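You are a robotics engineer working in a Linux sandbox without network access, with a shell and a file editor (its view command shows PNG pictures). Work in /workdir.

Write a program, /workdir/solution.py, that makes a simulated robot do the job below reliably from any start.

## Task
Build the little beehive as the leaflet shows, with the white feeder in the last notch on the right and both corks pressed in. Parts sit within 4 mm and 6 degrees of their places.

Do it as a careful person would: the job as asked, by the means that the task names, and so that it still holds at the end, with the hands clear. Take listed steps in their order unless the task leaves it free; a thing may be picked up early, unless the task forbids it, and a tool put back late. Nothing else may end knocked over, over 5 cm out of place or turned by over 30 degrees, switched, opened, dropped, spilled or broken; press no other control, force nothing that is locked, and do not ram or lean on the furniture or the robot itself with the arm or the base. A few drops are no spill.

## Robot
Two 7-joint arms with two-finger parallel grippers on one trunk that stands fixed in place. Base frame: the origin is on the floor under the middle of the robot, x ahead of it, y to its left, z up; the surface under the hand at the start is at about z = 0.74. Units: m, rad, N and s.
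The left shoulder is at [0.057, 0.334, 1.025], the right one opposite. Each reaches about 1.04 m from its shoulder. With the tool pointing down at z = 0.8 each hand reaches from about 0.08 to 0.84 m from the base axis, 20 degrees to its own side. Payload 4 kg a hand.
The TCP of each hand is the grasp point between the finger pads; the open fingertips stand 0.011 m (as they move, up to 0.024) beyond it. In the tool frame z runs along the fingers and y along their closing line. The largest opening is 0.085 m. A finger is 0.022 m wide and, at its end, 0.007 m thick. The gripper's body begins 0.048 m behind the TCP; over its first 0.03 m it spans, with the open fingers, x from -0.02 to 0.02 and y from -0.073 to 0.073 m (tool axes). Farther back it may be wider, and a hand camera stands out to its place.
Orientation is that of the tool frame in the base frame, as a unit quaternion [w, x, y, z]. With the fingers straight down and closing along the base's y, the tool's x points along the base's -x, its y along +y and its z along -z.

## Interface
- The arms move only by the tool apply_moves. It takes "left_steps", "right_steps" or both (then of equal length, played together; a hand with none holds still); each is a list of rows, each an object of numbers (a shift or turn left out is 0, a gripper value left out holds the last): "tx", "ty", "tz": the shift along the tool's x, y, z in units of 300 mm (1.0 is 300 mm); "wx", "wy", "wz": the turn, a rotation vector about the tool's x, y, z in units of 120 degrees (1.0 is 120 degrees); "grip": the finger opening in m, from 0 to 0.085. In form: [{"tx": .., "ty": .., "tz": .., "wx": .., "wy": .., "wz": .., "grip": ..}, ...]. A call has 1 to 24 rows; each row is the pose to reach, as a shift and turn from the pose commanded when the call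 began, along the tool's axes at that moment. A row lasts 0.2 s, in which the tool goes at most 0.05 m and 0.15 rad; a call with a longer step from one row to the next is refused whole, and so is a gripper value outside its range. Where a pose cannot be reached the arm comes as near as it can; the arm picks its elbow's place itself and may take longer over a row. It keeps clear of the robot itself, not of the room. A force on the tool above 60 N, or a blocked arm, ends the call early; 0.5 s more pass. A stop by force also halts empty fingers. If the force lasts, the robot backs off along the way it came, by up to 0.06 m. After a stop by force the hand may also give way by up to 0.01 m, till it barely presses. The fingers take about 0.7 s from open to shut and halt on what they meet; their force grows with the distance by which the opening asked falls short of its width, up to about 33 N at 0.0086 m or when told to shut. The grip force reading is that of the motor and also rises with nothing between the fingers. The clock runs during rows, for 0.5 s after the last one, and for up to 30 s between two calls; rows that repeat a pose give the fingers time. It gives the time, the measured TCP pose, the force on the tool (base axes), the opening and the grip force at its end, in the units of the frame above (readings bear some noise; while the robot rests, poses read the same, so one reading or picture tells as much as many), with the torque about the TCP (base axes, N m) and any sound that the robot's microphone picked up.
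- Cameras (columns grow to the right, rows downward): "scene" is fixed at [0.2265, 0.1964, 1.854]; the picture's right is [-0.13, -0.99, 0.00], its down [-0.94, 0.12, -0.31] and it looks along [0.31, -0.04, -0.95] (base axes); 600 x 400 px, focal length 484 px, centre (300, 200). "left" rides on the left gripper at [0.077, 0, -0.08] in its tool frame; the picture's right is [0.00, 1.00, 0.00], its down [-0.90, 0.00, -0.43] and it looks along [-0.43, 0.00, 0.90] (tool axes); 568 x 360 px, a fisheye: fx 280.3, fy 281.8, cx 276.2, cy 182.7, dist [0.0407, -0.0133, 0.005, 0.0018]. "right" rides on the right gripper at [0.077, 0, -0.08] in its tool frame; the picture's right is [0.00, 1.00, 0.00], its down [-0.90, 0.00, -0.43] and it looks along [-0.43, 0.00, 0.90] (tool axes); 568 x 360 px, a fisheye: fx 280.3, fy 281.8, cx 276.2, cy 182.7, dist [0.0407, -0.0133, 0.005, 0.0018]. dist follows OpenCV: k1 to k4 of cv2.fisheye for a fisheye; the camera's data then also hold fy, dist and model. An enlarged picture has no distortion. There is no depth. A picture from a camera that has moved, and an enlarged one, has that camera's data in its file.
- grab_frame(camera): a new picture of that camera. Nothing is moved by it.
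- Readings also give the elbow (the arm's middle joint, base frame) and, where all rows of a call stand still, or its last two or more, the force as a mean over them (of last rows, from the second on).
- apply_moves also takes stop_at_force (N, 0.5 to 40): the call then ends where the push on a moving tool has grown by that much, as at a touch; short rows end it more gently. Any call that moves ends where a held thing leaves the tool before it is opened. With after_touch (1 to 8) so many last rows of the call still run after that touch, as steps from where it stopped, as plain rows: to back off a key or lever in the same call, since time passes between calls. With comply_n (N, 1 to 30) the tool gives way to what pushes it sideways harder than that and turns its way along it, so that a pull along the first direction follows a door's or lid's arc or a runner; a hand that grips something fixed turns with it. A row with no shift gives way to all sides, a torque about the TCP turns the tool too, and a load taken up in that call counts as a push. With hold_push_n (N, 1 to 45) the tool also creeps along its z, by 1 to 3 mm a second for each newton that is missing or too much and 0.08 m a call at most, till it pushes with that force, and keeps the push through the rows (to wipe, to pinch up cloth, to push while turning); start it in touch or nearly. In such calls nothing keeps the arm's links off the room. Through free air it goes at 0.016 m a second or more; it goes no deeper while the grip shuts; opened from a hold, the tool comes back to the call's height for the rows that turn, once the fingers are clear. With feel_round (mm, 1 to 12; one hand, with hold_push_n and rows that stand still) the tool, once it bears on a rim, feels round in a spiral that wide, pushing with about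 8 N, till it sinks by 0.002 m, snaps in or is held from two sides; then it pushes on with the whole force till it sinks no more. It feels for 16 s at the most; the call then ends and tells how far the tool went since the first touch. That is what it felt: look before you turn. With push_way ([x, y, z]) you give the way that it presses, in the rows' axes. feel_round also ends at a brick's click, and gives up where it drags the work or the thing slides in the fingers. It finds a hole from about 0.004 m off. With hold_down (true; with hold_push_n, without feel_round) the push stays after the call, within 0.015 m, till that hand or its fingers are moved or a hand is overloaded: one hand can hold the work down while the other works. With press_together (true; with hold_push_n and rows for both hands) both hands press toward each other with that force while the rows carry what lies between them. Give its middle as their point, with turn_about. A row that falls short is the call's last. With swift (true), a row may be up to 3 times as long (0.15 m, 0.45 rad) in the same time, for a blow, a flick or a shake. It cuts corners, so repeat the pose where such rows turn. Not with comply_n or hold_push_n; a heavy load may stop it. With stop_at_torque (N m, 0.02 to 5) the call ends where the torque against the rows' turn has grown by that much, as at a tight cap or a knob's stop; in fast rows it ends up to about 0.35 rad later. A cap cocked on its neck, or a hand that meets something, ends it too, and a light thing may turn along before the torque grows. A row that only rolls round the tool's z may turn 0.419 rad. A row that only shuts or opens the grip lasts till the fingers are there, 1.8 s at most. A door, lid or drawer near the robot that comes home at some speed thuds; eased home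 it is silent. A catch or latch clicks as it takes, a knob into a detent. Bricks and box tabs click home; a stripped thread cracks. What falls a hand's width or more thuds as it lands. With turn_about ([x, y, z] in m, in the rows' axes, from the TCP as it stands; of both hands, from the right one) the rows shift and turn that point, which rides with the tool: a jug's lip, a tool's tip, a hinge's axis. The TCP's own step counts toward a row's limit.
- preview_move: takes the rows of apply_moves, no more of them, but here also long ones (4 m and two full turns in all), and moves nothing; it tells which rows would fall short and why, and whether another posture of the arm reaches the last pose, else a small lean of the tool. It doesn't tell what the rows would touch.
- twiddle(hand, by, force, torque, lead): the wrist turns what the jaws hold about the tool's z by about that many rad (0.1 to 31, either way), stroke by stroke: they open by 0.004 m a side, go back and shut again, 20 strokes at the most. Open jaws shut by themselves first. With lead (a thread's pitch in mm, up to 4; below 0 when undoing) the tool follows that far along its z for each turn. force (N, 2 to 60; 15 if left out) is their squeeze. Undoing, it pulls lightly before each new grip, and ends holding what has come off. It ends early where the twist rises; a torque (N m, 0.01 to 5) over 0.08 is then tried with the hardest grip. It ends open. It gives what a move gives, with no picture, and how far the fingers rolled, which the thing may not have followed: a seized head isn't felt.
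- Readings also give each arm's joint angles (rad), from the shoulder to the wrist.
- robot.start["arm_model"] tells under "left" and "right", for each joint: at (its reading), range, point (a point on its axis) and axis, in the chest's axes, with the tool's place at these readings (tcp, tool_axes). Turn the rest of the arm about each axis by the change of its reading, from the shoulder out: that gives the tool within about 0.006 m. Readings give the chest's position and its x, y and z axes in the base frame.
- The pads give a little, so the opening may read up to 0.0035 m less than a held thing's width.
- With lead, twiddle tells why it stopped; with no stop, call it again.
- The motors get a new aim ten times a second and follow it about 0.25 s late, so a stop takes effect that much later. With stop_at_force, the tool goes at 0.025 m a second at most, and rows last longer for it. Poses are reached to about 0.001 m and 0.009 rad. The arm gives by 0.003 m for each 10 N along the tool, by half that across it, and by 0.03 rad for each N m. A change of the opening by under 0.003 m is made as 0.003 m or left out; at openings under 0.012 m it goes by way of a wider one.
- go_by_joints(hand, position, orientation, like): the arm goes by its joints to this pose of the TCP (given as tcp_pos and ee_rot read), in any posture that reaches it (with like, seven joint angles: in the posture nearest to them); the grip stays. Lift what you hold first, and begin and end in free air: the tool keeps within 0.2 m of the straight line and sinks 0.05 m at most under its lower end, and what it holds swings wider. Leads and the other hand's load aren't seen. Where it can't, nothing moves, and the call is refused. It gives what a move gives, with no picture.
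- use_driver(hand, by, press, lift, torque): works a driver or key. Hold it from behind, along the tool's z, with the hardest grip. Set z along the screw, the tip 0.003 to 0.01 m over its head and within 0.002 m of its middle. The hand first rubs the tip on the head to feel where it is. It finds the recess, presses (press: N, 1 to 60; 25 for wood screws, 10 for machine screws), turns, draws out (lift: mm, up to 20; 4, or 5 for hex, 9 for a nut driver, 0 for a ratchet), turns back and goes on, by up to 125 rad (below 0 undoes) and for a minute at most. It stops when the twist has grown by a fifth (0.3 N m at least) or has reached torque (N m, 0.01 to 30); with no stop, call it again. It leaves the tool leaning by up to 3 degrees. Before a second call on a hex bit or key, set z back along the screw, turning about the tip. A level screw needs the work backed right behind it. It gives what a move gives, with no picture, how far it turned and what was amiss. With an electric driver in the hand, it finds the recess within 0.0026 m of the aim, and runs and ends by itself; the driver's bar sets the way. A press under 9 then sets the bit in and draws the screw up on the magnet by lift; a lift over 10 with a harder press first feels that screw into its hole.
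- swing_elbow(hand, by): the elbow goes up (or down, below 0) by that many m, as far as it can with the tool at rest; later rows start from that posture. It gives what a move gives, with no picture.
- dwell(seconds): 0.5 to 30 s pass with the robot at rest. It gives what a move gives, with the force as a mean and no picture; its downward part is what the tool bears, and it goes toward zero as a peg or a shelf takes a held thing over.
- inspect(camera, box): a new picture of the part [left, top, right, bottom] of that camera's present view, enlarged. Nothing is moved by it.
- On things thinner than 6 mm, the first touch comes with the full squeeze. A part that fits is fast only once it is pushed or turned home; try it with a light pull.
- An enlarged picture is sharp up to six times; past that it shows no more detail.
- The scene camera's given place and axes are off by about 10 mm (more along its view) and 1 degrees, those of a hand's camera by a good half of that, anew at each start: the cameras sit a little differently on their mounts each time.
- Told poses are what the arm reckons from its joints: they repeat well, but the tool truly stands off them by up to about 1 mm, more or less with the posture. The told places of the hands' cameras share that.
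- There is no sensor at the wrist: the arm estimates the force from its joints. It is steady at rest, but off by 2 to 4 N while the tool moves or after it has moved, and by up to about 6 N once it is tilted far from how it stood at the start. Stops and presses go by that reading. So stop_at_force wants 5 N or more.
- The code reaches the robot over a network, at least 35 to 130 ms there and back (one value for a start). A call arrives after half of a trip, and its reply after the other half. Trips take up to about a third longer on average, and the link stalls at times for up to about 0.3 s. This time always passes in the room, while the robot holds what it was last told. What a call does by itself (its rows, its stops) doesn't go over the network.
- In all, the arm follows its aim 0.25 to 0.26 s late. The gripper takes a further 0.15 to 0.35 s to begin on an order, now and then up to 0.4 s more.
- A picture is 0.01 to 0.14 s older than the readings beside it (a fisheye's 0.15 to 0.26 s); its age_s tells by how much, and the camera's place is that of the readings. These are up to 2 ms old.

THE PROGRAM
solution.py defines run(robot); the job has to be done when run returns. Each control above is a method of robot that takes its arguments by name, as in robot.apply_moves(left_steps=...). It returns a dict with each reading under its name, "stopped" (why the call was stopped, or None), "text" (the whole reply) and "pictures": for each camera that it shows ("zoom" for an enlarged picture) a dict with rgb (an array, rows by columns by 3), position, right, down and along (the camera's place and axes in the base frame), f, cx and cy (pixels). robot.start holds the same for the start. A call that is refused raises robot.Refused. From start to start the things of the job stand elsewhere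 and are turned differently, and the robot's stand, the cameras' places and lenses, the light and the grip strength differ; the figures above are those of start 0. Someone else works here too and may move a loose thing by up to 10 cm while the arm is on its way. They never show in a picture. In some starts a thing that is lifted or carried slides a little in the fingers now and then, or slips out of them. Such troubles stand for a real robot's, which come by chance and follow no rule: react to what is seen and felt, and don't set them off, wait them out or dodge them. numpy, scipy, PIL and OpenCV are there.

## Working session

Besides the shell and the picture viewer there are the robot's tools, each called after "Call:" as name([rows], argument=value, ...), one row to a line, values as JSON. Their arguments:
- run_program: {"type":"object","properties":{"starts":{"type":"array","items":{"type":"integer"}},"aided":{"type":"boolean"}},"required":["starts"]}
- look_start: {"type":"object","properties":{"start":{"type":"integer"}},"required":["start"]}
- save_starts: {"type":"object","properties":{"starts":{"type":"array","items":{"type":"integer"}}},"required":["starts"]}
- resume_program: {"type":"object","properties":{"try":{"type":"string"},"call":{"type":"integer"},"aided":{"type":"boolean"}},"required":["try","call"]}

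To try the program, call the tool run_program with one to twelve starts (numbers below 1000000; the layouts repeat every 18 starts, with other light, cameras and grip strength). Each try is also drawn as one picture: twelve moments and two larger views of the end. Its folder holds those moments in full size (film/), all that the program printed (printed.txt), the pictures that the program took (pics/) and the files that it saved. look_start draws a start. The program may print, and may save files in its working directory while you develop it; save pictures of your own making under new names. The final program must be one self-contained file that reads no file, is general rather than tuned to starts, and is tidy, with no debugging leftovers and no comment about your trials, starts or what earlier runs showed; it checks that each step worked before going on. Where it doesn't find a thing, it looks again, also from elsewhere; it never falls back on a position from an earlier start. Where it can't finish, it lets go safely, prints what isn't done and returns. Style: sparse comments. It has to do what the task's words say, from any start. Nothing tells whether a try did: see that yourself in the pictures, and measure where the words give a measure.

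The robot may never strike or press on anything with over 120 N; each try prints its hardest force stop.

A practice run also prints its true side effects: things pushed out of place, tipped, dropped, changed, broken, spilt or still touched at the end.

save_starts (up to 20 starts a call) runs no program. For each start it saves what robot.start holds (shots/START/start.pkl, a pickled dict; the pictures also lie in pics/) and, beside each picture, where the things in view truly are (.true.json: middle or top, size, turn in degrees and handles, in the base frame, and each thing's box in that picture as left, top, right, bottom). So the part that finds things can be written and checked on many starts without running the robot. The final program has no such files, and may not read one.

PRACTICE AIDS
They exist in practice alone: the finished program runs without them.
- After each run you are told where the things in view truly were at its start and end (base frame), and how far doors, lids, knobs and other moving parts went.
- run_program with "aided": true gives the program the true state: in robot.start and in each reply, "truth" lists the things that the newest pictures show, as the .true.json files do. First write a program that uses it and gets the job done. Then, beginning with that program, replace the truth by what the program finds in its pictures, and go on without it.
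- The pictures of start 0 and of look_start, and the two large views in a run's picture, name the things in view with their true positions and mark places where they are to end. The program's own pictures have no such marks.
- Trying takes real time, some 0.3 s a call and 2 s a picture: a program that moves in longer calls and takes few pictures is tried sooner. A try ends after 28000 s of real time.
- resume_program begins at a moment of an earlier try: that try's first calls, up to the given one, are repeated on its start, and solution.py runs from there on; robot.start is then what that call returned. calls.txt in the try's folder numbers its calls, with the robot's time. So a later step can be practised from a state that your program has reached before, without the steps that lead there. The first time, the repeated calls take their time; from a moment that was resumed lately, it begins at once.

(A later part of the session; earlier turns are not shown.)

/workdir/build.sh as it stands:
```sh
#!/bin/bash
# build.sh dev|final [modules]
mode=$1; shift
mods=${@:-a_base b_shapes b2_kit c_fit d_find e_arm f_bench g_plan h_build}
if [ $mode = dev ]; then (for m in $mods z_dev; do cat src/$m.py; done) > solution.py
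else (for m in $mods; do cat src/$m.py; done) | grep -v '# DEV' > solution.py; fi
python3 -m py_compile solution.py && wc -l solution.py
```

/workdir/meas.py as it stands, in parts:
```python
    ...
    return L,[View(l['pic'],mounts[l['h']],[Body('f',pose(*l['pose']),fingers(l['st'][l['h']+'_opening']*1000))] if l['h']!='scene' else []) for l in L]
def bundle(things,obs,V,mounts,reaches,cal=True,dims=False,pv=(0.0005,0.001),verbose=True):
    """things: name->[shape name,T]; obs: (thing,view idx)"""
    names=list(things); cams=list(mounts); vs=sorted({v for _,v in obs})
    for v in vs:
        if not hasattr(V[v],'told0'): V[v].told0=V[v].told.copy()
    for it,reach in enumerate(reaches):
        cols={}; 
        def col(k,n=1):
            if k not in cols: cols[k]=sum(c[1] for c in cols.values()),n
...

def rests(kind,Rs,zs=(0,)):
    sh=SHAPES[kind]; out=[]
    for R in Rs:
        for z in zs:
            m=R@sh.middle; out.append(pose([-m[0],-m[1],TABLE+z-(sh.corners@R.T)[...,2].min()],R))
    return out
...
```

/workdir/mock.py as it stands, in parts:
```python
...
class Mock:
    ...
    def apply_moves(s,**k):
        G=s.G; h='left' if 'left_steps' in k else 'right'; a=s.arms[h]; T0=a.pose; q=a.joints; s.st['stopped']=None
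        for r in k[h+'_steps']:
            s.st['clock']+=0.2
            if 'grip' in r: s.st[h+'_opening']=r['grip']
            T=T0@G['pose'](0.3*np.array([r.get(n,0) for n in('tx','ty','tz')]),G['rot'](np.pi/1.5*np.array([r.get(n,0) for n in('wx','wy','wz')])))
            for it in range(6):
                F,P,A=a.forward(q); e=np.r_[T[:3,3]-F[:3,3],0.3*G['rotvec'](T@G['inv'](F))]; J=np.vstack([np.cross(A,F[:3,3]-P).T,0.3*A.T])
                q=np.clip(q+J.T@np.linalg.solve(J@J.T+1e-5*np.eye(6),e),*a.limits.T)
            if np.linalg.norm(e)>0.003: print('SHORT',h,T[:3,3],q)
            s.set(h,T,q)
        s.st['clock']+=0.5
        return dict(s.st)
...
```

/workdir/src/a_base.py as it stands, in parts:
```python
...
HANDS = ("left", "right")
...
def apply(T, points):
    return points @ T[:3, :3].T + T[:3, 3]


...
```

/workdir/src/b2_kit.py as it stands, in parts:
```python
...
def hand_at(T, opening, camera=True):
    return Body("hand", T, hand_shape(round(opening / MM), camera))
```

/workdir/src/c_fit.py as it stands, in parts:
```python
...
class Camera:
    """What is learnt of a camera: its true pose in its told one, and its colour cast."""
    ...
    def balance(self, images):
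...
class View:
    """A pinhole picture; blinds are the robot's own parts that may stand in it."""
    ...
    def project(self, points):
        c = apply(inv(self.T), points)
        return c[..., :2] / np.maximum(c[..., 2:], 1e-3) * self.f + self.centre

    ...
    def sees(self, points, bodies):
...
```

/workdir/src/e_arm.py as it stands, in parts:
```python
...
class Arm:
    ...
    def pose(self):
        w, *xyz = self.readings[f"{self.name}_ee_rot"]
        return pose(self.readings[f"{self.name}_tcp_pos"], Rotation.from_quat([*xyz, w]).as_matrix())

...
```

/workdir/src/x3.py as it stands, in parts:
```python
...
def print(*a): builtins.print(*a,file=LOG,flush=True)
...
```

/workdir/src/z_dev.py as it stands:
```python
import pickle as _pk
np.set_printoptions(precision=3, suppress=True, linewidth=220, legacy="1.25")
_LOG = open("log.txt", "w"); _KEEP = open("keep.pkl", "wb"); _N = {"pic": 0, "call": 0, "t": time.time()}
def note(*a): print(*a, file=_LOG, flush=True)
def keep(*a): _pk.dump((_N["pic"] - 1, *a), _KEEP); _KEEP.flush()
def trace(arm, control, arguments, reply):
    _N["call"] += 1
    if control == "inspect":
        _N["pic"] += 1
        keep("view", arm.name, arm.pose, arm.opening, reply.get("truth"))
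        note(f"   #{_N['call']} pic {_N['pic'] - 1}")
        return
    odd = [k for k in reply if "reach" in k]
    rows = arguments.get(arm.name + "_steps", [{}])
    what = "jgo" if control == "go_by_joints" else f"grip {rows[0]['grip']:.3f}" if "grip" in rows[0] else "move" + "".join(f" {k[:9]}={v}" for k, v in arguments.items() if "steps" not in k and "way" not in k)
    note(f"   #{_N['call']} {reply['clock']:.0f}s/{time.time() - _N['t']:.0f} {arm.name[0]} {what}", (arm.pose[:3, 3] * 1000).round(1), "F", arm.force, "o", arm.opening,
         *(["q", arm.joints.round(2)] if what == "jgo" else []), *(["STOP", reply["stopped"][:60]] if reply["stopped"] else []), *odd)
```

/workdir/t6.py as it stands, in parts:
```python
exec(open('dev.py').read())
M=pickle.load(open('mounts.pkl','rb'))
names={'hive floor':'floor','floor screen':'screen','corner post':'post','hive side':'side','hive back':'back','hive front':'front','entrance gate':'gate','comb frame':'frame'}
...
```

Call:
run_program(starts=[108,110,111,113,115,116,117,118,119,121,123,124])

```text
start 108: the program ran to its end; ended at 112 s after 57 calls; force stops 0; side effects: none; picture: runs/011_start108/film.png
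truly, at the start (base frame, m): hive floor middle [0.605, 0.081, 0.753], turned -179.0 degrees; floor screen middle [0.426, 0.102, 0.748], turned -97.0 degrees; corner post middle [0.571, 0.518, 0.807], turned -38.0 degrees; corner post middle [0.378, 0.358, 0.807], turned -165.0 degrees; corner post middle [0.735, 0.544, 0.807], turned 83.0 degrees; corner post middle [0.482, 0.496, 0.807], turned -48.0 degrees; hive front middle [0.454, 0.357, 0.796], turned -95.0 degrees; hive back middle [0.607, 0.345, 0.796], turned -95.0 degrees; hive side middle [0.507, 0.353, 0.796], turned -95.0 degrees; hive side middle [0.557, 0.349, 0.796], turned -95.0 degrees; entrance gate middle [0.656, -0.062, 0.749], turned 88.0 degrees; comb frame middle [0.461, -0.131, 0.804], turned -90.0 degrees; comb frame middle [0.461, -0.171, 0.804], turned -90.0 degrees; comb frame middle [0.461, -0.211, 0.804], turned -90.0 degrees; comb frame middle [0.461, -0.251, 0.804], turned -90.0 degrees; comb frame middle [0.46, -0.291, 0.804], turned -90.0 degrees
truly, at the end (base frame, m): hive floor middle [0.605, 0.081, 0.753], turned -179.0 degrees; floor screen middle [0.426, 0.102, 0.748], turned -97.0 degrees; corner post middle [0.571, 0.518, 0.807], turned -38.0 degrees; corner post middle [0.378, 0.358, 0.807], turned -165.0 degrees; corner post middle [0.735, 0.544, 0.807], turned 83.0 degrees; corner post middle [0.482, 0.496, 0.807], turned -48.0 degrees; hive front middle [0.454, 0.357, 0.796], turned -95.0 degrees; hive back middle [0.607, 0.345, 0.796], turned -95.0 degrees; hive side middle [0.507, 0.353, 0.796], turned -95.0 degrees; hive side middle [0.557, 0.349, 0.796], turned -95.0 degrees; entrance gate middle [0.656, -0.062, 0.749], turned 88.0 degrees; comb frame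 middle [0.461, -0.131, 0.804], turned -90.0 degrees; comb frame middle [0.461, -0.171, 0.804], turned -90.0 degrees; comb frame middle [0.461, -0.211, 0.804], turned -90.0 degrees; comb frame middle [0.461, -0.251, 0.804], turned -90.0 degrees; comb frame middle [0.46, -0.291, 0.804], turned -90.0 degrees
111.9

start 110: the program ran to its end; ended at 107 s after 48 calls; force stops 0; side effects: none; picture: runs/011_start110/film.png
truly, at the start (base frame, m): hive floor middle [0.502, 0.05, 0.753], turned -90.0 degrees; floor screen middle [0.342, 0.116, 0.748], turned -88.0 degrees; corner post middle [0.642, 0.25, 0.807], turned 161.0 degrees; corner post middle [0.482, 0.515, 0.807], turned -80.0 degrees; corner post middle [0.657, 0.457, 0.807], turned 169.0 degrees; corner post middle [0.653, 0.363, 0.807], turned 42.0 degrees; hive front middle [0.36, 0.312, 0.796], turned -80.0 degrees; hive back middle [0.51, 0.337, 0.796], turned -80.0 degrees; hive side middle [0.412, 0.32, 0.796], turned -80.0 degrees; hive side middle [0.461, 0.329, 0.796], turned -80.0 degrees; entrance gate middle [0.73, 0.046, 0.743], turned 144.0 degrees; comb frame middle [0.352, -0.129, 0.804], turned -92.0 degrees; comb frame middle [0.35, -0.169, 0.804], turned -92.0 degrees; comb frame middle [0.348, -0.209, 0.804], turned -92.0 degrees; comb frame middle [0.347, -0.249, 0.804], turned -92.0 degrees; comb frame middle [0.345, -0.289, 0.804], turned -92.0 degrees
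truly, at the end (base frame, m): hive floor middle [0.502, 0.05, 0.753], turned -90.0 degrees; floor screen middle [0.342, 0.116, 0.748], turned -88.0 degrees; corner post middle [0.642, 0.25, 0.807], turned 161.0 degrees; corner post middle [0.482, 0.515, 0.807], turned -80.0 degrees; corner post middle [0.657, 0.457, 0.807], turned 169.0 degrees; corner post middle [0.653, 0.363, 0.807], turned 42.0 degrees; hive front middle [0.36, 0.312, 0.796], turned -80.0 degrees; hive back middle [0.51, 0.337, 0.796], turned -80.0 degrees; hive side middle [0.412, 0.32, 0.796], turned -80.0 degrees; hive side middle [0.461, 0.329, 0.796], turned -80.0 degrees; entrance gate middle [0.73, 0.046, 0.743], turned 144.0 degrees; comb frame middle [0.352, -0.129, 0.804], turned -92.0 degrees; comb frame middle [0.35, -0.169, 0.804], turned -92.0 degrees; comb frame middle [0.348, -0.209, 0.804], turned -92.0 degrees; comb frame middle [0.347, -0.249, 0.804], turned -92.0 degrees; comb frame middle [0.345, -0.289, 0.804], turned -92.0 degrees
107.0

start 111: the program ran to its end; ended at 108 s after 48 calls; force stops 0; side effects: none; picture: runs/011_start111/film.png
truly, at the start (base frame, m): hive floor middle [0.558, -0.031, 0.753], turned -88.0 degrees; floor screen middle [0.379, 0.011, 0.748], turned -97.0 degrees; corner post middle [0.697, 0.438, 0.807], turned 93.0 degrees; corner post middle [0.542, 0.452, 0.807], turned 42.0 degrees; corner post middle [0.511, 0.396, 0.807], turned 88.0 degrees; corner post middle [0.449, 0.155, 0.807], turned -15.0 degrees; hive front middle [0.393, 0.287, 0.796], turned -96.0 degrees; hive back middle [0.546, 0.271, 0.796], turned -96.0 degrees; hive side middle [0.446, 0.282, 0.796], turned -96.0 degrees; hive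 side middle [0.496, 0.277, 0.796], turned -96.0 degrees; entrance gate middle [0.344, 0.25, 0.743], turned -1.0 degrees; comb frame middle [0.397, -0.233, 0.804], turned -86.0 degrees; comb frame middle [0.4, -0.272, 0.804], turned -86.0 degrees; comb frame middle [0.403, -0.312, 0.804], turned -86.0 degrees; comb frame middle [0.406, -0.352, 0.804], turned -86.0 degrees; comb frame middle [0.409, -0.392, 0.804], turned -86.0 degrees
truly, at the end (base frame, m): hive floor middle [0.558, -0.031, 0.753], turned -88.0 degrees; floor screen middle [0.379, 0.011, 0.748], turned -97.0 degrees; corner post middle [0.697, 0.438, 0.807], turned 93.0 degrees; corner post middle [0.542, 0.452, 0.807], turned 42.0 degrees; corner post middle [0.511, 0.396, 0.807], turned 88.0 degrees; corner post middle [0.449, 0.155, 0.807], turned -15.0 degrees; hive front middle [0.393, 0.287, 0.796], turned -96.0 degrees; hive back middle [0.546, 0.271, 0.796], turned -96.0 degrees; hive side middle [0.446, 0.282, 0.796], turned -96.0 degrees; hive side middle [0.496, 0.277, 0.796], turned -96.0 degrees; entrance gate middle [0.344, 0.25, 0.743], turned -1.0 degrees; comb frame middle [0.397, -0.233, 0.804], turned -86.0 degrees; comb frame middle [0.4, -0.272, 0.804], turned -86.0 degrees; comb frame middle [0.403, -0.312, 0.804], turned -86.0 degrees; comb frame middle [0.406, -0.352, 0.804], turned -86.0 degrees; comb frame middle [0.409, -0.392, 0.804], turned -86.0 degrees
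107.3

start 113: the program ran to its end; ended at 109 s after 47 calls; force stops 0; side effects: none; picture: runs/011_start113/film.png
truly, at the start (base frame, m): hive floor middle [0.544, -0.054, 0.753], turned -89.0 degrees; floor screen middle [0.381, -0.073, 0.748], turned -87.0 degrees; corner post middle [0.699, 0.411, 0.807], turned -32.0 degrees; corner post middle [0.741, 0.263, 0.755], turned -80.0 degrees; corner post middle [0.693, 0.229, 0.807], turned 88.0 degrees; corner post middle [0.476, 0.109, 0.807], turned -179.0 degrees; hive front middle [0.367, 0.235, 0.796], turned -93.0 degrees; hive back middle [0.52, 0.229, 0.796], turned -93.0 degrees; hive side middle [0.42, 0.233, 0.796], turned -93.0 degrees; hive side middle [0.47, 0.231, 0.796], turned -93.0 degrees; entrance gate middle [0.716, -0.002, 0.743], turned 29.0 degrees; comb frame middle [0.4, -0.292, 0.804], turned -91.0 degrees; comb frame middle [0.399, -0.332, 0.804], turned -91.0 degrees; comb frame middle [0.398, -0.372, 0.804], turned -91.0 degrees; comb frame middle [0.398, -0.412, 0.804], turned -91.0 degrees; comb frame middle [0.397, -0.452, 0.804], turned -91.0 degrees
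truly, at the end (base frame, m): hive floor middle [0.544, -0.054, 0.753], turned -89.0 degrees; floor screen middle [0.381, -0.073, 0.748], turned -87.0 degrees; corner post middle [0.699, 0.411, 0.807], turned -32.0 degrees; corner post middle [0.741, 0.263, 0.755], turned -80.0 degrees; corner post middle [0.693, 0.229, 0.807], turned 88.0 degrees; corner post middle [0.476, 0.109, 0.807], turned -179.0 degrees; hive front middle [0.367, 0.235, 0.796], turned -93.0 degrees; hive back middle [0.52, 0.229, 0.796], turned -93.0 degrees; hive side middle [0.42, 0.233, 0.796], turned -93.0 degrees; hive side middle [0.47, 0.231, 0.796], turned -93.0 degrees; entrance gate middle [0.716, -0.002, 0.743], turned 29.0 degrees; comb frame middle [0.4, -0.292, 0.804], turned -91.0 degrees; comb frame middle [0.399, -0.332, 0.804], turned -91.0 degrees; comb frame middle [0.398, -0.372, 0.804], turned -91.0 degrees; comb frame middle [0.398, -0.412, 0.804], turned -91.0 degrees; comb frame middle [0.397, -0.452, 0.804], turned -91.0 degrees
108.1

start 115: the program ran to its end; ended at 108 s after 48 calls; force stops 0; side effects: none; picture: runs/011_start115/film.png
truly, at the start (base frame, m): hive floor middle [0.564, 0.079, 0.753], turned -91.0 degrees; floor screen middle [0.378, 0.097, 0.748], turned -177.0 degrees; corner post middle [0.484, 0.545, 0.807], turned -59.0 degrees; corner post middle [0.587, 0.6, 0.807], turned -95.0 degrees; corner post middle [0.725, 0.224, 0.807], turned 87.0 degrees; corner post middle [0.708, 0.01, 0.807], turned 74.0 degrees; hive front middle [0.389, 0.363, 0.796], turned -99.0 degrees; hive back middle [0.541, 0.341, 0.796], turned -99.0 degrees; hive side middle [0.442, 0.355, 0.796], turned -99.0 degrees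; hive side middle [0.491, 0.348, 0.796], turned -99.0 degrees; entrance gate middle [0.763, 0.465, 0.743], turned -18.0 degrees; comb frame middle [0.409, -0.111, 0.804], turned -93.0 degrees; comb frame middle [0.408, -0.151, 0.804], turned -93.0 degrees; comb frame middle [0.406, -0.191, 0.804], turned -93.0 degrees; comb frame middle [0.404, -0.231, 0.804], turned -93.0 degrees; comb frame middle [0.402, -0.271, 0.804], turned -93.0 degrees
truly, at the end (base frame, m): hive floor middle [0.564, 0.079, 0.753], turned -91.0 degrees; floor screen middle [0.378, 0.097, 0.748], turned -177.0 degrees; corner post middle [0.484, 0.545, 0.807], turned -59.0 degrees; corner post middle [0.587, 0.6, 0.807], turned -95.0 degrees; corner post middle [0.725, 0.224, 0.807], turned 87.0 degrees; corner post middle [0.708, 0.01, 0.807], turned 74.0 degrees; hive front middle [0.389, 0.363, 0.796], turned -99.0 degrees; hive back middle [0.541, 0.341, 0.796], turned -99.0 degrees; hive side middle [0.442, 0.355, 0.796], turned -99.0 degrees; hive side middle [0.491, 0.348, 0.796], turned -99.0 degrees; entrance gate middle [0.763, 0.465, 0.743], turned -18.0 degrees; comb frame middle [0.409, -0.111, 0.804], turned -93.0 degrees; comb frame middle [0.408, -0.151, 0.804], turned -93.0 degrees; comb frame middle [0.406, -0.191, 0.804], turned -93.0 degrees; comb frame middle [0.404, -0.231, 0.804], turned -93.0 degrees; comb frame middle [0.402, -0.271, 0.804], turned -93.0 degrees
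107.4

start 116: the program ran to its end; ended at 114 s after 56 calls; force stops 0; side effects: none; picture: runs/011_start116/film.png
truly, at the start (base frame, m): hive floor middle [0.552, 0.0, 0.753], turned -90.0 degrees; floor screen middle [0.368, -0.034, 0.748], turned -67.0 degrees; corner post middle [0.695, 0.305, 0.807], turned -1.0 degrees; corner post middle [0.441, 0.159, 0.807], turned 94.0 degrees; corner post middle [0.496, 0.454, 0.807], turned 42.0 degrees; corner post middle [0.697, 0.444, 0.807], turned 63.0 degrees; hive front middle [0.377, 0.259, 0.796], turned -88.0 degrees; hive back middle [0.53, 0.265, 0.796], turned -88.0 degrees; hive side middle [0.43, 0.261, 0.796], turned -88.0 degrees; hive side middle [0.48, 0.263, 0.796], turned -88.0 degrees; entrance gate middle [0.408, 0.415, 0.743], turned 120.0 degrees; comb frame middle [0.408, -0.218, 0.804], turned -86.0 degrees; comb frame middle [0.411, -0.258, 0.804], turned -86.0 degrees; comb frame middle [0.414, -0.298, 0.804], turned -86.0 degrees; comb frame middle [0.417, -0.338, 0.804], turned -86.0 degrees; comb frame middle [0.42, -0.378, 0.804], turned -86.0 degrees
truly, at the end (base frame, m): hive floor middle [0.552, 0.0, 0.753], turned -90.0 degrees; floor screen middle [0.368, -0.034, 0.748], turned -67.0 degrees; corner post middle [0.695, 0.305, 0.807], turned -1.0 degrees; corner post middle [0.441, 0.159, 0.807], turned 94.0 degrees; corner post middle [0.496, 0.454, 0.807], turned 42.0 degrees; corner post middle [0.697, 0.444, 0.807], turned 63.0 degrees; hive front middle [0.377, 0.259, 0.796], turned -88.0 degrees; hive back middle [0.53, 0.265, 0.796], turned -88.0 degrees; hive side middle [0.43, 0.261, 0.796], turned -88.0 degrees; hive side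 middle [0.48, 0.263, 0.796], turned -88.0 degrees; entrance gate middle [0.408, 0.415, 0.743], turned 120.0 degrees; comb frame middle [0.408, -0.218, 0.804], turned -86.0 degrees; comb frame middle [0.411, -0.258, 0.804], turned -86.0 degrees; comb frame middle [0.414, -0.298, 0.804], turned -86.0 degrees; comb frame middle [0.417, -0.338, 0.804], turned -86.0 degrees; comb frame middle [0.42, -0.378, 0.804], turned -86.0 degrees
114.1

start 117: the program ran to its end; ended at 107 s after 49 calls; force stops 0; side effects: none; picture: runs/011_start117/film.png
truly, at the start (base frame, m): hive floor middle [0.499, 0.079, 0.753], turned -91.0 degrees; floor screen middle [0.322, 0.126, 0.748], turned -108.0 degrees; corner post middle [0.477, 0.519, 0.807], turned 112.0 degrees; corner post middle [0.645, 0.264, 0.807], turned 89.0 degrees; corner post middle [0.365, 0.496, 0.807], turned -89.0 degrees; corner post middle [0.672, 0.399, 0.807], turned -140.0 degrees; hive front middle [0.345, 0.374, 0.796], turned -91.0 degrees; hive back middle [0.498, 0.37, 0.796], turned -91.0 degrees; hive side middle [0.398, 0.372, 0.796], turned -91.0 degrees; hive side middle [0.448, 0.371, 0.796], turned -91.0 degrees; entrance gate middle [0.669, 0.104, 0.743], turned -40.0 degrees; comb frame middle [0.357, -0.131, 0.804], turned -89.0 degrees; comb frame middle [0.358, -0.171, 0.804], turned -89.0 degrees; comb frame middle [0.358, -0.211, 0.804], turned -89.0 degrees; comb frame middle [0.359, -0.251, 0.804], turned -89.0 degrees; comb frame middle [0.359, -0.291, 0.804], turned -89.0 degrees
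truly, at the end (base frame, m): hive floor middle [0.499, 0.079, 0.753], turned -91.0 degrees; floor screen middle [0.322, 0.126, 0.748], turned -108.0 degrees; corner post middle [0.477, 0.519, 0.807], turned 112.0 degrees; corner post middle [0.645, 0.264, 0.807], turned 89.0 degrees; corner post middle [0.365, 0.496, 0.807], turned -89.0 degrees; corner post middle [0.672, 0.399, 0.807], turned -140.0 degrees; hive front middle [0.345, 0.374, 0.796], turned -91.0 degrees; hive back middle [0.498, 0.37, 0.796], turned -91.0 degrees; hive side middle [0.398, 0.372, 0.796], turned -91.0 degrees; hive side middle [0.448, 0.371, 0.796], turned -91.0 degrees; entrance gate middle [0.669, 0.104, 0.743], turned -40.0 degrees; comb frame middle [0.357, -0.131, 0.804], turned -89.0 degrees; comb frame middle [0.358, -0.171, 0.804], turned -89.0 degrees; comb frame middle [0.358, -0.211, 0.804], turned -89.0 degrees; comb frame middle [0.359, -0.251, 0.804], turned -89.0 degrees; comb frame middle [0.359, -0.291, 0.804], turned -89.0 degrees
106.7

start 118: the program ran to its end; ended at 103 s after 47 calls; force stops 0; side effects: none; picture: runs/011_start118/film.png
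truly, at the start (base frame, m): hive floor middle [0.598, 0.037, 0.753], turned -89.0 degrees; floor screen middle [0.415, 0.043, 0.748], turned -96.0 degrees; corner post middle [0.771, 0.273, 0.807], turned -10.0 degrees; corner post middle [0.743, 0.479, 0.807], turned 179.0 degrees; corner post middle [0.761, 0.018, 0.807], turned 41.0 degrees; corner post middle [0.743, 0.132, 0.807], turned 140.0 degrees; hive front middle [0.429, 0.369, 0.796], turned -105.0 degrees; hive back middle [0.577, 0.33, 0.796], turned -105.0 degrees; hive side middle [0.48, 0.355, 0.796], turned -105.0 degrees; hive side middle [0.529, 0.343, 0.796], turned -105.0 degrees; entrance gate middle [0.489, 0.2, 0.743], turned -107.0 degrees; comb frame middle [0.479, -0.179, 0.804], turned -97.0 degrees; comb frame middle [0.474, -0.219, 0.804], turned -97.0 degrees; comb frame middle [0.469, -0.259, 0.804], turned -97.0 degrees; comb frame middle [0.464, -0.298, 0.804], turned -97.0 degrees; comb frame middle [0.459, -0.338, 0.804], turned -97.0 degrees
truly, at the end (base frame, m): hive floor middle [0.598, 0.037, 0.753], turned -89.0 degrees; floor screen middle [0.415, 0.043, 0.748], turned -96.0 degrees; corner post middle [0.771, 0.273, 0.807], turned -10.0 degrees; corner post middle [0.743, 0.479, 0.807], turned 179.0 degrees; corner post middle [0.761, 0.018, 0.807], turned 41.0 degrees; corner post middle [0.743, 0.132, 0.807], turned 140.0 degrees; hive front middle [0.429, 0.369, 0.796], turned -105.0 degrees; hive back middle [0.577, 0.33, 0.796], turned -105.0 degrees; hive side middle [0.48, 0.355, 0.796], turned -105.0 degrees; hive side middle [0.529, 0.343, 0.796], turned -105.0 degrees; entrance gate middle [0.489, 0.2, 0.743], turned -107.0 degrees; comb frame middle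 [0.479, -0.179, 0.804], turned -97.0 degrees; comb frame middle [0.474, -0.219, 0.804], turned -97.0 degrees; comb frame middle [0.469, -0.259, 0.804], turned -97.0 degrees; comb frame middle [0.464, -0.298, 0.804], turned -97.0 degrees; comb frame middle [0.459, -0.338, 0.804], turned -97.0 degrees
103.0

start 119: the program ran to its end; ended at 108 s after 49 calls; force stops 0; side effects: none; picture: runs/011_start119/film.png
truly, at the start (base frame, m): hive floor middle [0.523, 0.077, 0.753], turned -98.0 degrees; floor screen middle [0.311, 0.123, 0.748], turned -84.0 degrees; corner post middle [0.651, 0.464, 0.807], turned 134.0 degrees; corner post middle [0.417, 0.522, 0.807], turned -72.0 degrees; corner post middle [0.5, 0.56, 0.807], turned 152.0 degrees; corner post middle [0.432, 0.284, 0.807], turned -27.0 degrees; hive front middle [0.321, 0.405, 0.796], turned -87.0 degrees; hive back middle [0.474, 0.413, 0.796], turned -87.0 degrees; hive side middle [0.374, 0.408, 0.796], turned -87.0 degrees; hive side middle [0.424, 0.411, 0.796], turned -87.0 degrees; entrance gate middle [0.759, 0.19, 0.743], turned 148.0 degrees; comb frame middle [0.373, -0.15, 0.804], turned -88.0 degrees; comb frame middle [0.374, -0.19, 0.804], turned -88.0 degrees; comb frame middle [0.375, -0.23, 0.804], turned -88.0 degrees; comb frame middle [0.377, -0.27, 0.804], turned -88.0 degrees; comb frame middle [0.378, -0.31, 0.804], turned -88.0 degrees
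truly, at the end (base frame, m): hive floor middle [0.523, 0.077, 0.753], turned -98.0 degrees; floor screen middle [0.311, 0.123, 0.748], turned -84.0 degrees; corner post middle [0.651, 0.464, 0.807], turned 134.0 degrees; corner post middle [0.417, 0.522, 0.807], turned -72.0 degrees; corner post middle [0.5, 0.56, 0.807], turned 152.0 degrees; corner post middle [0.432, 0.284, 0.807], turned -27.0 degrees; hive front middle [0.321, 0.405, 0.796], turned -87.0 degrees; hive back middle [0.474, 0.413, 0.796], turned -87.0 degrees; hive side middle [0.374, 0.408, 0.796], turned -87.0 degrees; hive side middle [0.424, 0.411, 0.796], turned -87.0 degrees; entrance gate middle [0.759, 0.19, 0.743], turned 148.0 degrees; comb frame middle [0.373, -0.15, 0.804], turned -88.0 degrees; comb frame middle [0.374, -0.19, 0.804], turned -88.0 degrees; comb frame middle [0.375, -0.23, 0.804], turned -88.0 degrees; comb frame middle [0.377, -0.27, 0.804], turned -88.0 degrees; comb frame middle [0.378, -0.31, 0.804], turned -88.0 degrees
107.5

start 121: the program ran to its end; ended at 104 s after 48 calls; force stops 0; side effects: none; picture: runs/011_start121/film.png
truly, at the start (base frame, m): hive floor middle [0.492, 0.013, 0.753], turned 90.0 degrees; floor screen middle [0.293, 0.031, 0.748], turned -142.0 degrees; corner post middle [0.592, 0.365, 0.807], turned 83.0 degrees; corner post middle [0.601, 0.504, 0.807], turned -17.0 degrees; corner post middle [0.38, 0.503, 0.807], turned 75.0 degrees; corner post middle [0.221, 0.367, 0.807], turned -134.0 degrees; hive front middle [0.309, 0.311, 0.796], turned -91.0 degrees; hive back middle [0.462, 0.309, 0.796], turned -91.0 degrees; hive side middle [0.362, 0.31, 0.796], turned -91.0 degrees; hive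 side middle [0.412, 0.309, 0.796], turned -91.0 degrees; entrance gate middle [0.643, 0.121, 0.743], turned 132.0 degrees; comb frame middle [0.307, -0.189, 0.804], turned -82.0 degrees; comb frame middle [0.312, -0.229, 0.804], turned -82.0 degrees; comb frame middle [0.318, -0.268, 0.804], turned -82.0 degrees; comb frame middle [0.324, -0.308, 0.804], turned -82.0 degrees; comb frame middle [0.33, -0.348, 0.804], turned -82.0 degrees
truly, at the end (base frame, m): hive floor middle [0.492, 0.013, 0.753], turned 90.0 degrees; floor screen middle [0.293, 0.031, 0.748], turned -142.0 degrees; corner post middle [0.592, 0.365, 0.807], turned 83.0 degrees; corner post middle [0.601, 0.504, 0.807], turned -17.0 degrees; corner post middle [0.38, 0.503, 0.807], turned 75.0 degrees; corner post middle [0.221, 0.367, 0.807], turned -134.0 degrees; hive front middle [0.309, 0.311, 0.796], turned -91.0 degrees; hive back middle [0.462, 0.309, 0.796], turned -91.0 degrees; hive side middle [0.362, 0.31, 0.796], turned -91.0 degrees; hive side middle [0.412, 0.309, 0.796], turned -91.0 degrees; entrance gate middle [0.643, 0.121, 0.743], turned 132.0 degrees; comb frame middle [0.307, -0.189, 0.804], turned -82.0 degrees; comb frame middle [0.312, -0.229, 0.804], turned -82.0 degrees; comb frame middle [0.318, -0.268, 0.804], turned -82.0 degrees; comb frame middle [0.324, -0.308, 0.804], turned -82.0 degrees; comb frame middle [0.33, -0.348, 0.804], turned -82.0 degrees
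104.0

start 123: the program ran to its end; ended at 105 s after 47 calls; force stops 0; side effects: none; picture: runs/011_start123/film.png
truly, at the start (base frame, m): hive floor middle [0.557, -0.015, 0.753], turned -91.0 degrees; floor screen middle [0.374, -0.025, 0.748], turned 180.0 degrees; corner post middle [0.759, 0.51, 0.755], turned 117.0 degrees; corner post middle [0.609, 0.509, 0.807], turned -99.0 degrees; corner post middle [0.327, 0.291, 0.807], turned 87.0 degrees; corner post middle [0.338, 0.131, 0.807], turned -106.0 degrees; hive front middle [0.411, 0.272, 0.796], turned -96.0 degrees; hive back middle [0.563, 0.256, 0.796], turned -96.0 degrees; hive side middle [0.464, 0.266, 0.796], turned -96.0 degrees; hive side middle [0.513, 0.261, 0.796], turned -96.0 degrees; entrance gate middle [0.797, 0.041, 0.743], turned -84.0 degrees; comb frame middle [0.397, -0.22, 0.804], turned -84.0 degrees; comb frame middle [0.401, -0.26, 0.804], turned -84.0 degrees; comb frame middle [0.405, -0.299, 0.804], turned -84.0 degrees; comb frame middle [0.409, -0.339, 0.804], turned -84.0 degrees; comb frame middle [0.413, -0.379, 0.804], turned -84.0 degrees
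truly, at the end (base frame, m): hive floor middle [0.557, -0.015, 0.753], turned -91.0 degrees; floor screen middle [0.374, -0.025, 0.748], turned 180.0 degrees; corner post middle [0.759, 0.51, 0.755], turned 117.0 degrees; corner post middle [0.609, 0.509, 0.807], turned -99.0 degrees; corner post middle [0.327, 0.291, 0.807], turned 87.0 degrees; corner post middle [0.338, 0.131, 0.807], turned -106.0 degrees; hive front middle [0.411, 0.272, 0.796], turned -96.0 degrees; hive back middle [0.563, 0.256, 0.796], turned -96.0 degrees; hive side middle [0.464, 0.266, 0.796], turned -96.0 degrees; hive side middle [0.513, 0.261, 0.796], turned -96.0 degrees; entrance gate middle [0.797, 0.041, 0.743], turned -84.0 degrees; comb frame middle [0.397, -0.22, 0.804], turned -84.0 degrees; comb frame middle [0.401, -0.26, 0.804], turned -84.0 degrees; comb frame middle [0.405, -0.299, 0.804], turned -84.0 degrees; comb frame middle [0.409, -0.339, 0.804], turned -84.0 degrees; comb frame middle [0.413, -0.379, 0.804], turned -84.0 degrees
105.0

start 124: the program ran to its end; ended at 108 s after 48 calls; force stops 0; side effects: none; picture: runs/011_start124/film.png
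truly, at the start (base frame, m): hive floor middle [0.621, 0.107, 0.753], turned 87.0 degrees; floor screen middle [0.408, 0.117, 0.748], turned 47.0 degrees; corner post middle [0.544, 0.578, 0.807], turned 151.0 degrees; corner post middle [0.61, 0.605, 0.807], turned -68.0 degrees; corner post middle [0.719, 0.359, 0.807], turned -133.0 degrees; corner post middle [0.468, 0.485, 0.807], turned -101.0 degrees; hive front middle [0.395, 0.317, 0.796], turned -80.0 degrees; hive back middle [0.546, 0.343, 0.796], turned -80.0 degrees; hive side middle [0.447, 0.326, 0.796], turned -80.0 degrees; hive side middle [0.497, 0.335, 0.796], turned -80.0 degrees; entrance gate middle [0.704, 0.5, 0.743], turned -4.0 degrees; comb frame middle [0.409, -0.122, 0.804], turned -92.0 degrees; comb frame middle [0.408, -0.162, 0.804], turned -92.0 degrees; comb frame middle [0.406, -0.202, 0.804], turned -92.0 degrees; comb frame middle [0.404, -0.242, 0.804], turned -92.0 degrees; comb frame middle [0.402, -0.282, 0.804], turned -92.0 degrees
truly, at the end (base frame, m): hive floor middle [0.621, 0.107, 0.753], turned 87.0 degrees; floor screen middle [0.408, 0.117, 0.748], turned 47.0 degrees; corner post middle [0.544, 0.578, 0.807], turned 151.0 degrees; corner post middle [0.61, 0.605, 0.807], turned -68.0 degrees; corner post middle [0.719, 0.359, 0.807], turned -133.0 degrees; corner post middle [0.468, 0.485, 0.807], turned -101.0 degrees; hive front middle [0.395, 0.317, 0.796], turned -80.0 degrees; hive back middle [0.546, 0.343, 0.796], turned -80.0 degrees; hive side middle [0.447, 0.326, 0.796], turned -80.0 degrees; hive side middle [0.497, 0.335, 0.796], turned -80.0 degrees; entrance gate middle [0.704, 0.5, 0.743], turned -4.0 degrees; comb frame middle [0.409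, -0.122, 0.804], turned -92.0 degrees; comb frame middle [0.408, -0.162, 0.804], turned -92.0 degrees; comb frame middle [0.406, -0.202, 0.804], turned -92.0 degrees; comb frame middle [0.404, -0.242, 0.804], turned -92.0 degrees; comb frame middle [0.402, -0.282, 0.804], turned -92.0 degrees
107.5
```

```bash
cd /workdir; grep -h -E 'calib|REFUSED|STOP|reach' runs/011*/log.txt | cut -c1-170; tail -22 runs/011_start108/log.txt | grep -v pic
```

```text
calibrated 4 4 [    3.2    -1.8   -17.1    -3.7     4.4     1.3   606.     63.6 -3131.3     0.2     0.2    -0.2    -0.6     1.3     0.5] 1.1
calibrated 4 1 [   -5.7     1.5     7.2    -0.7    -1.4     1.4   604.7    63.3 -3129.8    -0.1    -0.1     0.     -1.9     1.1    -0.2] 0.4
calibrated 4 4 [    2.4    -1.8    -1.5   -11.7     1.1    -3.7   520.5    49.  -1569.9    -0.1    -0.2     0.3    -0.1    -0.9     1.3] 1.06
calibrated 4 2 [   -2.8     7.2   -10.9     7.1    -0.8     4.3   520.4    49.4 -1568.3     0.      0.1     0.4     0.6    -0.5    -0.1] 0.63
calibrated 4 2 [   -0.4     1.7    10.4     4.6    -0.5     1.7   575.9   -32.  -1542.9    -0.1     0.     -0.1     0.3    -1.7    -0. ] 0.39
calibrated 4 3 [    1.4     1.7    -5.     -8.8     0.1     0.6   576.5   -31.3 -1542.8    -0.1    -0.2    -0.1    -0.7    -0.9     0.7] 0.41
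calibrated 4 2 [    6.5     3.7    12.4    -5.8    -3.7     6.3   562.6   -54.4 -1549.7     0.3    -0.2    -0.2    -0.1    -0.4    -0.2] 0.44
calibrated 4 3 [   -0.6    -4.5   -14.1    -3.8     7.9     4.5   562.8   -53.4 -1552.      0.     -0.2    -0.2     0.4     0.8     0.6] 0.51
calibrated 4 4 [   -2.4    -5.7     0.6     2.4    -7.6    -5.2   581.2    78.7 -1582.1    -0.      0.3     0.5    -1.1    -1.3    -0. ] 1.31
calibrated 4 1 [   -4.6    -1.3     7.2    -4.6    -1.3     3.    581.2    77.9 -1580.6     0.      0.1     0.2    -0.7    -0.7    -0.2] 0.49
calibrated 4 3 [   -0.6     0.8   -11.5     1.4    -7.3     5.5   569.3    -0.4 -1569.4    -0.4     0.2     0.1    -2.2     0.9     0.4] 1.11
calibrated 4 2 [   -8.3     1.1     0.8    -7.4    -4.     -6.4   570.2     0.2 -1571.1    -0.1     0.     -0.2    -0.1     0.2     0.7] 0.55
calibrated 4 4 [   -5.3    -5.1     1.9    -2.      4.9    -1.4   517.6    78.7 -1588.      0.3    -0.1     0.3     1.1     0.3     0.4] 0.57
calibrated 4 2 [   -1.9    -3.8     9.3    -6.     -3.8    -4.5   516.8    79.6 -1585.7     0.7     0.2     0.9     0.9     0.8    -0.6] 0.98
calibrated 4 3 [   -0.6    -2.1    -0.8     3.7     3.4     1.    615.4    37.3 -1561.1    -0.2     0.1     0.1    -0.     -0.9    -0.2] 0.51
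calibrated 4 1 [   -4.4     1.4    12.1     9.9    -1.2     8.2   615.1    36.9 -1559.1    -0.1     0.     -0.1     1.1    -1.     -0.1] 0.55
calibrated 4 5 [   -4.5     5.3    -1.7    16.8    -1.4     6.8   539.6    75.4 -1706.8     0.1     0.1     0.3    -1.9     1.     -0.9] 1.55
calibrated 4 1 [    1.8    -0.1    -3.5     3.7     6.     -8.6   540.4    74.4 -1707.3     0.      0.2     0.     -0.7     1.     -0.2] 0.52
calibrated 4 3 [  -5.5   -0.9   -0.7    0.    -1.5   -3.2  473.5   13.  1571.     0.1   -0.2    0.1   -1.2   -0.5    0.3] 0.62
calibrated 4 3 [  -0.6   10.1    4.4   -3.5   -2.2   -5.2  474.3   13.3 1569.3    0.5    0.3   -0.    -2.6   -1.4    1. ] 1.13
calibrated 4 3 [    2.3     5.3    -4.4     0.4    -1.5    -2.5   574.4   -16.7 -1593.2    -0.2     0.3     0.1    -1.     -0.3     0.2] 0.61
calibrated 4 3 [   -1.6     2.1     2.7     0.4    -8.2    10.9   574.2   -15.6 -1589.8    -0.1     0.3    -0.     -1.2    -0.8     0.6] 0.55
calibrated 4 4 [  -6.6   -1.1    2.3   12.2   -8.8    1.9  601.5  108.2 1510.7   -0.    -0.1    0.1   -2.2    0.1   -0.1] 0.68
calibrated 4 1 [  -0.4   -5.    -0.4    0.7   -3.6    4.4  602.4  107.8 1509.1    0.1    0.1   -0.    -2.4   -1.    -0.2] 0.56
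   #37 68s/64 l move [ 550.5   95.7 1002.4] F [-0.4 -0.4 -0.4] o 0.0
   #38 70s/66 l jgo [ 457.6  498.2 1055.8] F [ 1.6  1.4 -0.2] o 0.0 q [-0.37  0.21  0.04  1.6  -0.01  1.21 -1.84]
   #39 73s/69 l jgo [ 160.1  625.8 1095.5] F [ 0.   0.  -0.3] o 0.0 q [-1.06 -0.01  0.18  1.71  0.    1.44 -1.61]
   #40 79s/72 r jgo [ 279.6 -440.  1098.1] F [ 0.7 -0.6  0.1] o 0.0 q [-0.46 -0.43  0.01  2.06 -0.    1.16  0.01]
   #42 82s/76 r jgo [ 536.8 -439.1 1098.5] F [-0.4 -1.3 -0.1] o 0.0 q [-0.22  0.18  0.    1.56  0.    1.06 -0.01]
   #44 84s/79 r jgo [ 414.8 -303.2 1098.7] F [ 1.4 -1.4  0.1] o 0.0 q [ 0.05 -0.14 -0.02  1.88  0.    1.05  0.  ]
   #46 86s/82 r jgo [ 302.2 -165.1 1098.9] F [ 1.  -1.8 -0.4] o 0.0 q [ 0.6  -0.3   0.    1.99  0.01  1.1  -0.01]
   #48 89s/85 r jgo [ 618.3 -154.  1098.2] F [-0.5  0.  -0.1] o 0.0 q [ 0.3   0.41  0.    1.23 -0.    1.16  0.  ]
   #50 96s/90 r jgo [556.5  27.2 982.1] F [ 0.9 -1.1 -0.5] o 0.0 q [ 0.61  0.59 -0.02  1.27  0.01  1.03  2.09]
   #52 102s/94 r jgo [556.3  27.1 981.9] F [-0.5  0.7  0.8] o 0.0 q [ 0.61  0.59 -0.02  1.28  0.01  1.02  0.7 ]
   #54 107s/98 r jgo [556.3  27.3 982.2] F [ 0.4 -0.2  0. ] o 0.0 q [ 0.63  0.59  0.01  1.27 -0.01  1.03 -0.69]
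   #56 112s/102 r jgo [556.9  27.  981.6] F [1.7 0.9 0.5] o 0.0 q [ 0.64  0.59  0.03  1.27 -0.02  1.03 -2.09]
calibrated 4 1 [   -5.7     1.5     7.2    -0.7    -1.4     1.4   604.7    63.3 -3129.8    -0.1    -0.1     0.     -1.9     1.1    -0.2] 0.4
```

```bash
cd /workdir
cat > dev.py <<'E'
import pickle,glob,sys,json,os
os.environ['OMP_NUM_THREADS']=os.environ['OPENBLAS_NUM_THREADS']='1'
VERB=True
def note(*a):
    if VERB: print(*a)
def keep(*a): pass
def trace(*a): pass
for _n in['a_base','b_shapes','b2_kit','c_fit','d_find','e_arm','f_bench','g_plan','h_build']:
    if os.path.exists(f'src/{_n}.py'): exec(compile(open(f'src/{_n}.py').read(),f'src/{_n}.py','exec'))
cv2.setNumThreads(1)
_m=open('meas.py').read(); exec(_m[_m.index('def bundle'):_m.index('def rests')])
np.set_printoptions(precision=2,suppress=True,linewidth=200,legacy='1.25')
def load(run):
    L=pickle.load(open(glob.glob(f'runs/{run}/log.pkl')[0],'rb')); cams={h:Camera() for h in HANDS}
    L=[l for l in L if l['h']!='scene']
    for h in cams:
        if any(l['h']==h for l in L): cams[h].balance([l['pic']['rgb'] for l in L if l['h']==h])
    return L,[View(l['pic'],cams[l['h']],[hand_at(pose(*l['pose']),l['st'][l['h']+'_opening'],False)]) for l in L],cams
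class Run:
    def __init__(s,name):
        s.dir=sorted(glob.glob(f'runs/*{name}'))[-1]; s.K=[]; f=open(s.dir+'/keep.pkl','rb')
        while True:
            try: s.K.append(pickle.load(f))
            except EOFError: break
        s.cams={h:Camera() for h in HANDS}; s.meta=[k for k in s.K if k[1]=='view']
        for k in s.K:
            if k[1]=='camera': s.cams[k[2]].mount,s.cams[k[2]].cast=k[3:5]
        s.files=sorted(glob.glob(s.dir+'/pics/*_zoom.png'),key=lambda f:int(os.path.basename(f).split('_')[0]))
    def view(s,i):
        p=json.load(open(s.files[i][:-3]+'json')); p['rgb']=cv2.imread(s.files[i])[:,:,::-1].copy(); m=s.meta[i]
        v=View(p,s.cams[m[2]],[hand_at(m[3],m[4],False)]); v.tool=m[3]; return v
def dataset(l):
    if l in(1,4,6,12,14,17):
        L,V,cams=load(f'007_start{l}'); M=pickle.load(open('mounts.pkl','rb'))
        for h in cams: cams[h].mount=M[l][h]
        return V
    r=Run(f'011_start{108+l}'); return [r.view(i) for i in range(21)]
def drawb(v,bodies):
    im=v.rgb.copy()
    for b in bodies:
        P=apply(b.T,b.shape.edge)
        for u in v.project(P[v.sees(P,bodies)]): cv2.circle(im,tuple((u*16).round().astype(int)),10,(0,0,255),-1,cv2.LINE_AA,4)
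    return im
def truth(s):
    T={}
    for c in['scene','left','right']:
        for t in json.load(open(f'shots/{s%18}/pics/000_{c}.true.json'))['things']: T[(t['name'],tuple(t['centre']))]=t
    return list(T.values())
NAMES={'hive floor':'floor','floor screen':'screen','corner post':'post','hive side':'side','hive back':'back','hive front':'front','entrance gate':'gate','comb frame':'frame'}
PAL=np.array([[120,60,60],[230,200,150],[0,160,0],[255,220,0],[255,0,0],[255,255,255],[0,0,0],[0,200,255],[255,0,255]],np.uint8)
E
cat > t7.py <<'E'
exec(open('dev.py').read())
ims=[]
for l in range(18):
    V=dataset(l); ims+=[cv2.resize(V[i].rgb,(284,284),interpolation=cv2.INTER_AREA) for i in((3,13) if len(V)<21 else(4,14))]
cv2.imwrite('v/m.png',np.vstack([np.hstack(ims[i:i+6]) for i in range(0,36,6)])[:,:,::-1])
print(V[0].f,V[0].centre,dataset(0)[0].f,dataset(0)[0].centre)
E
python3 t7.py
```

```text
419.3 [283.8 335. ] 380.5 [283.7 296.8]
```

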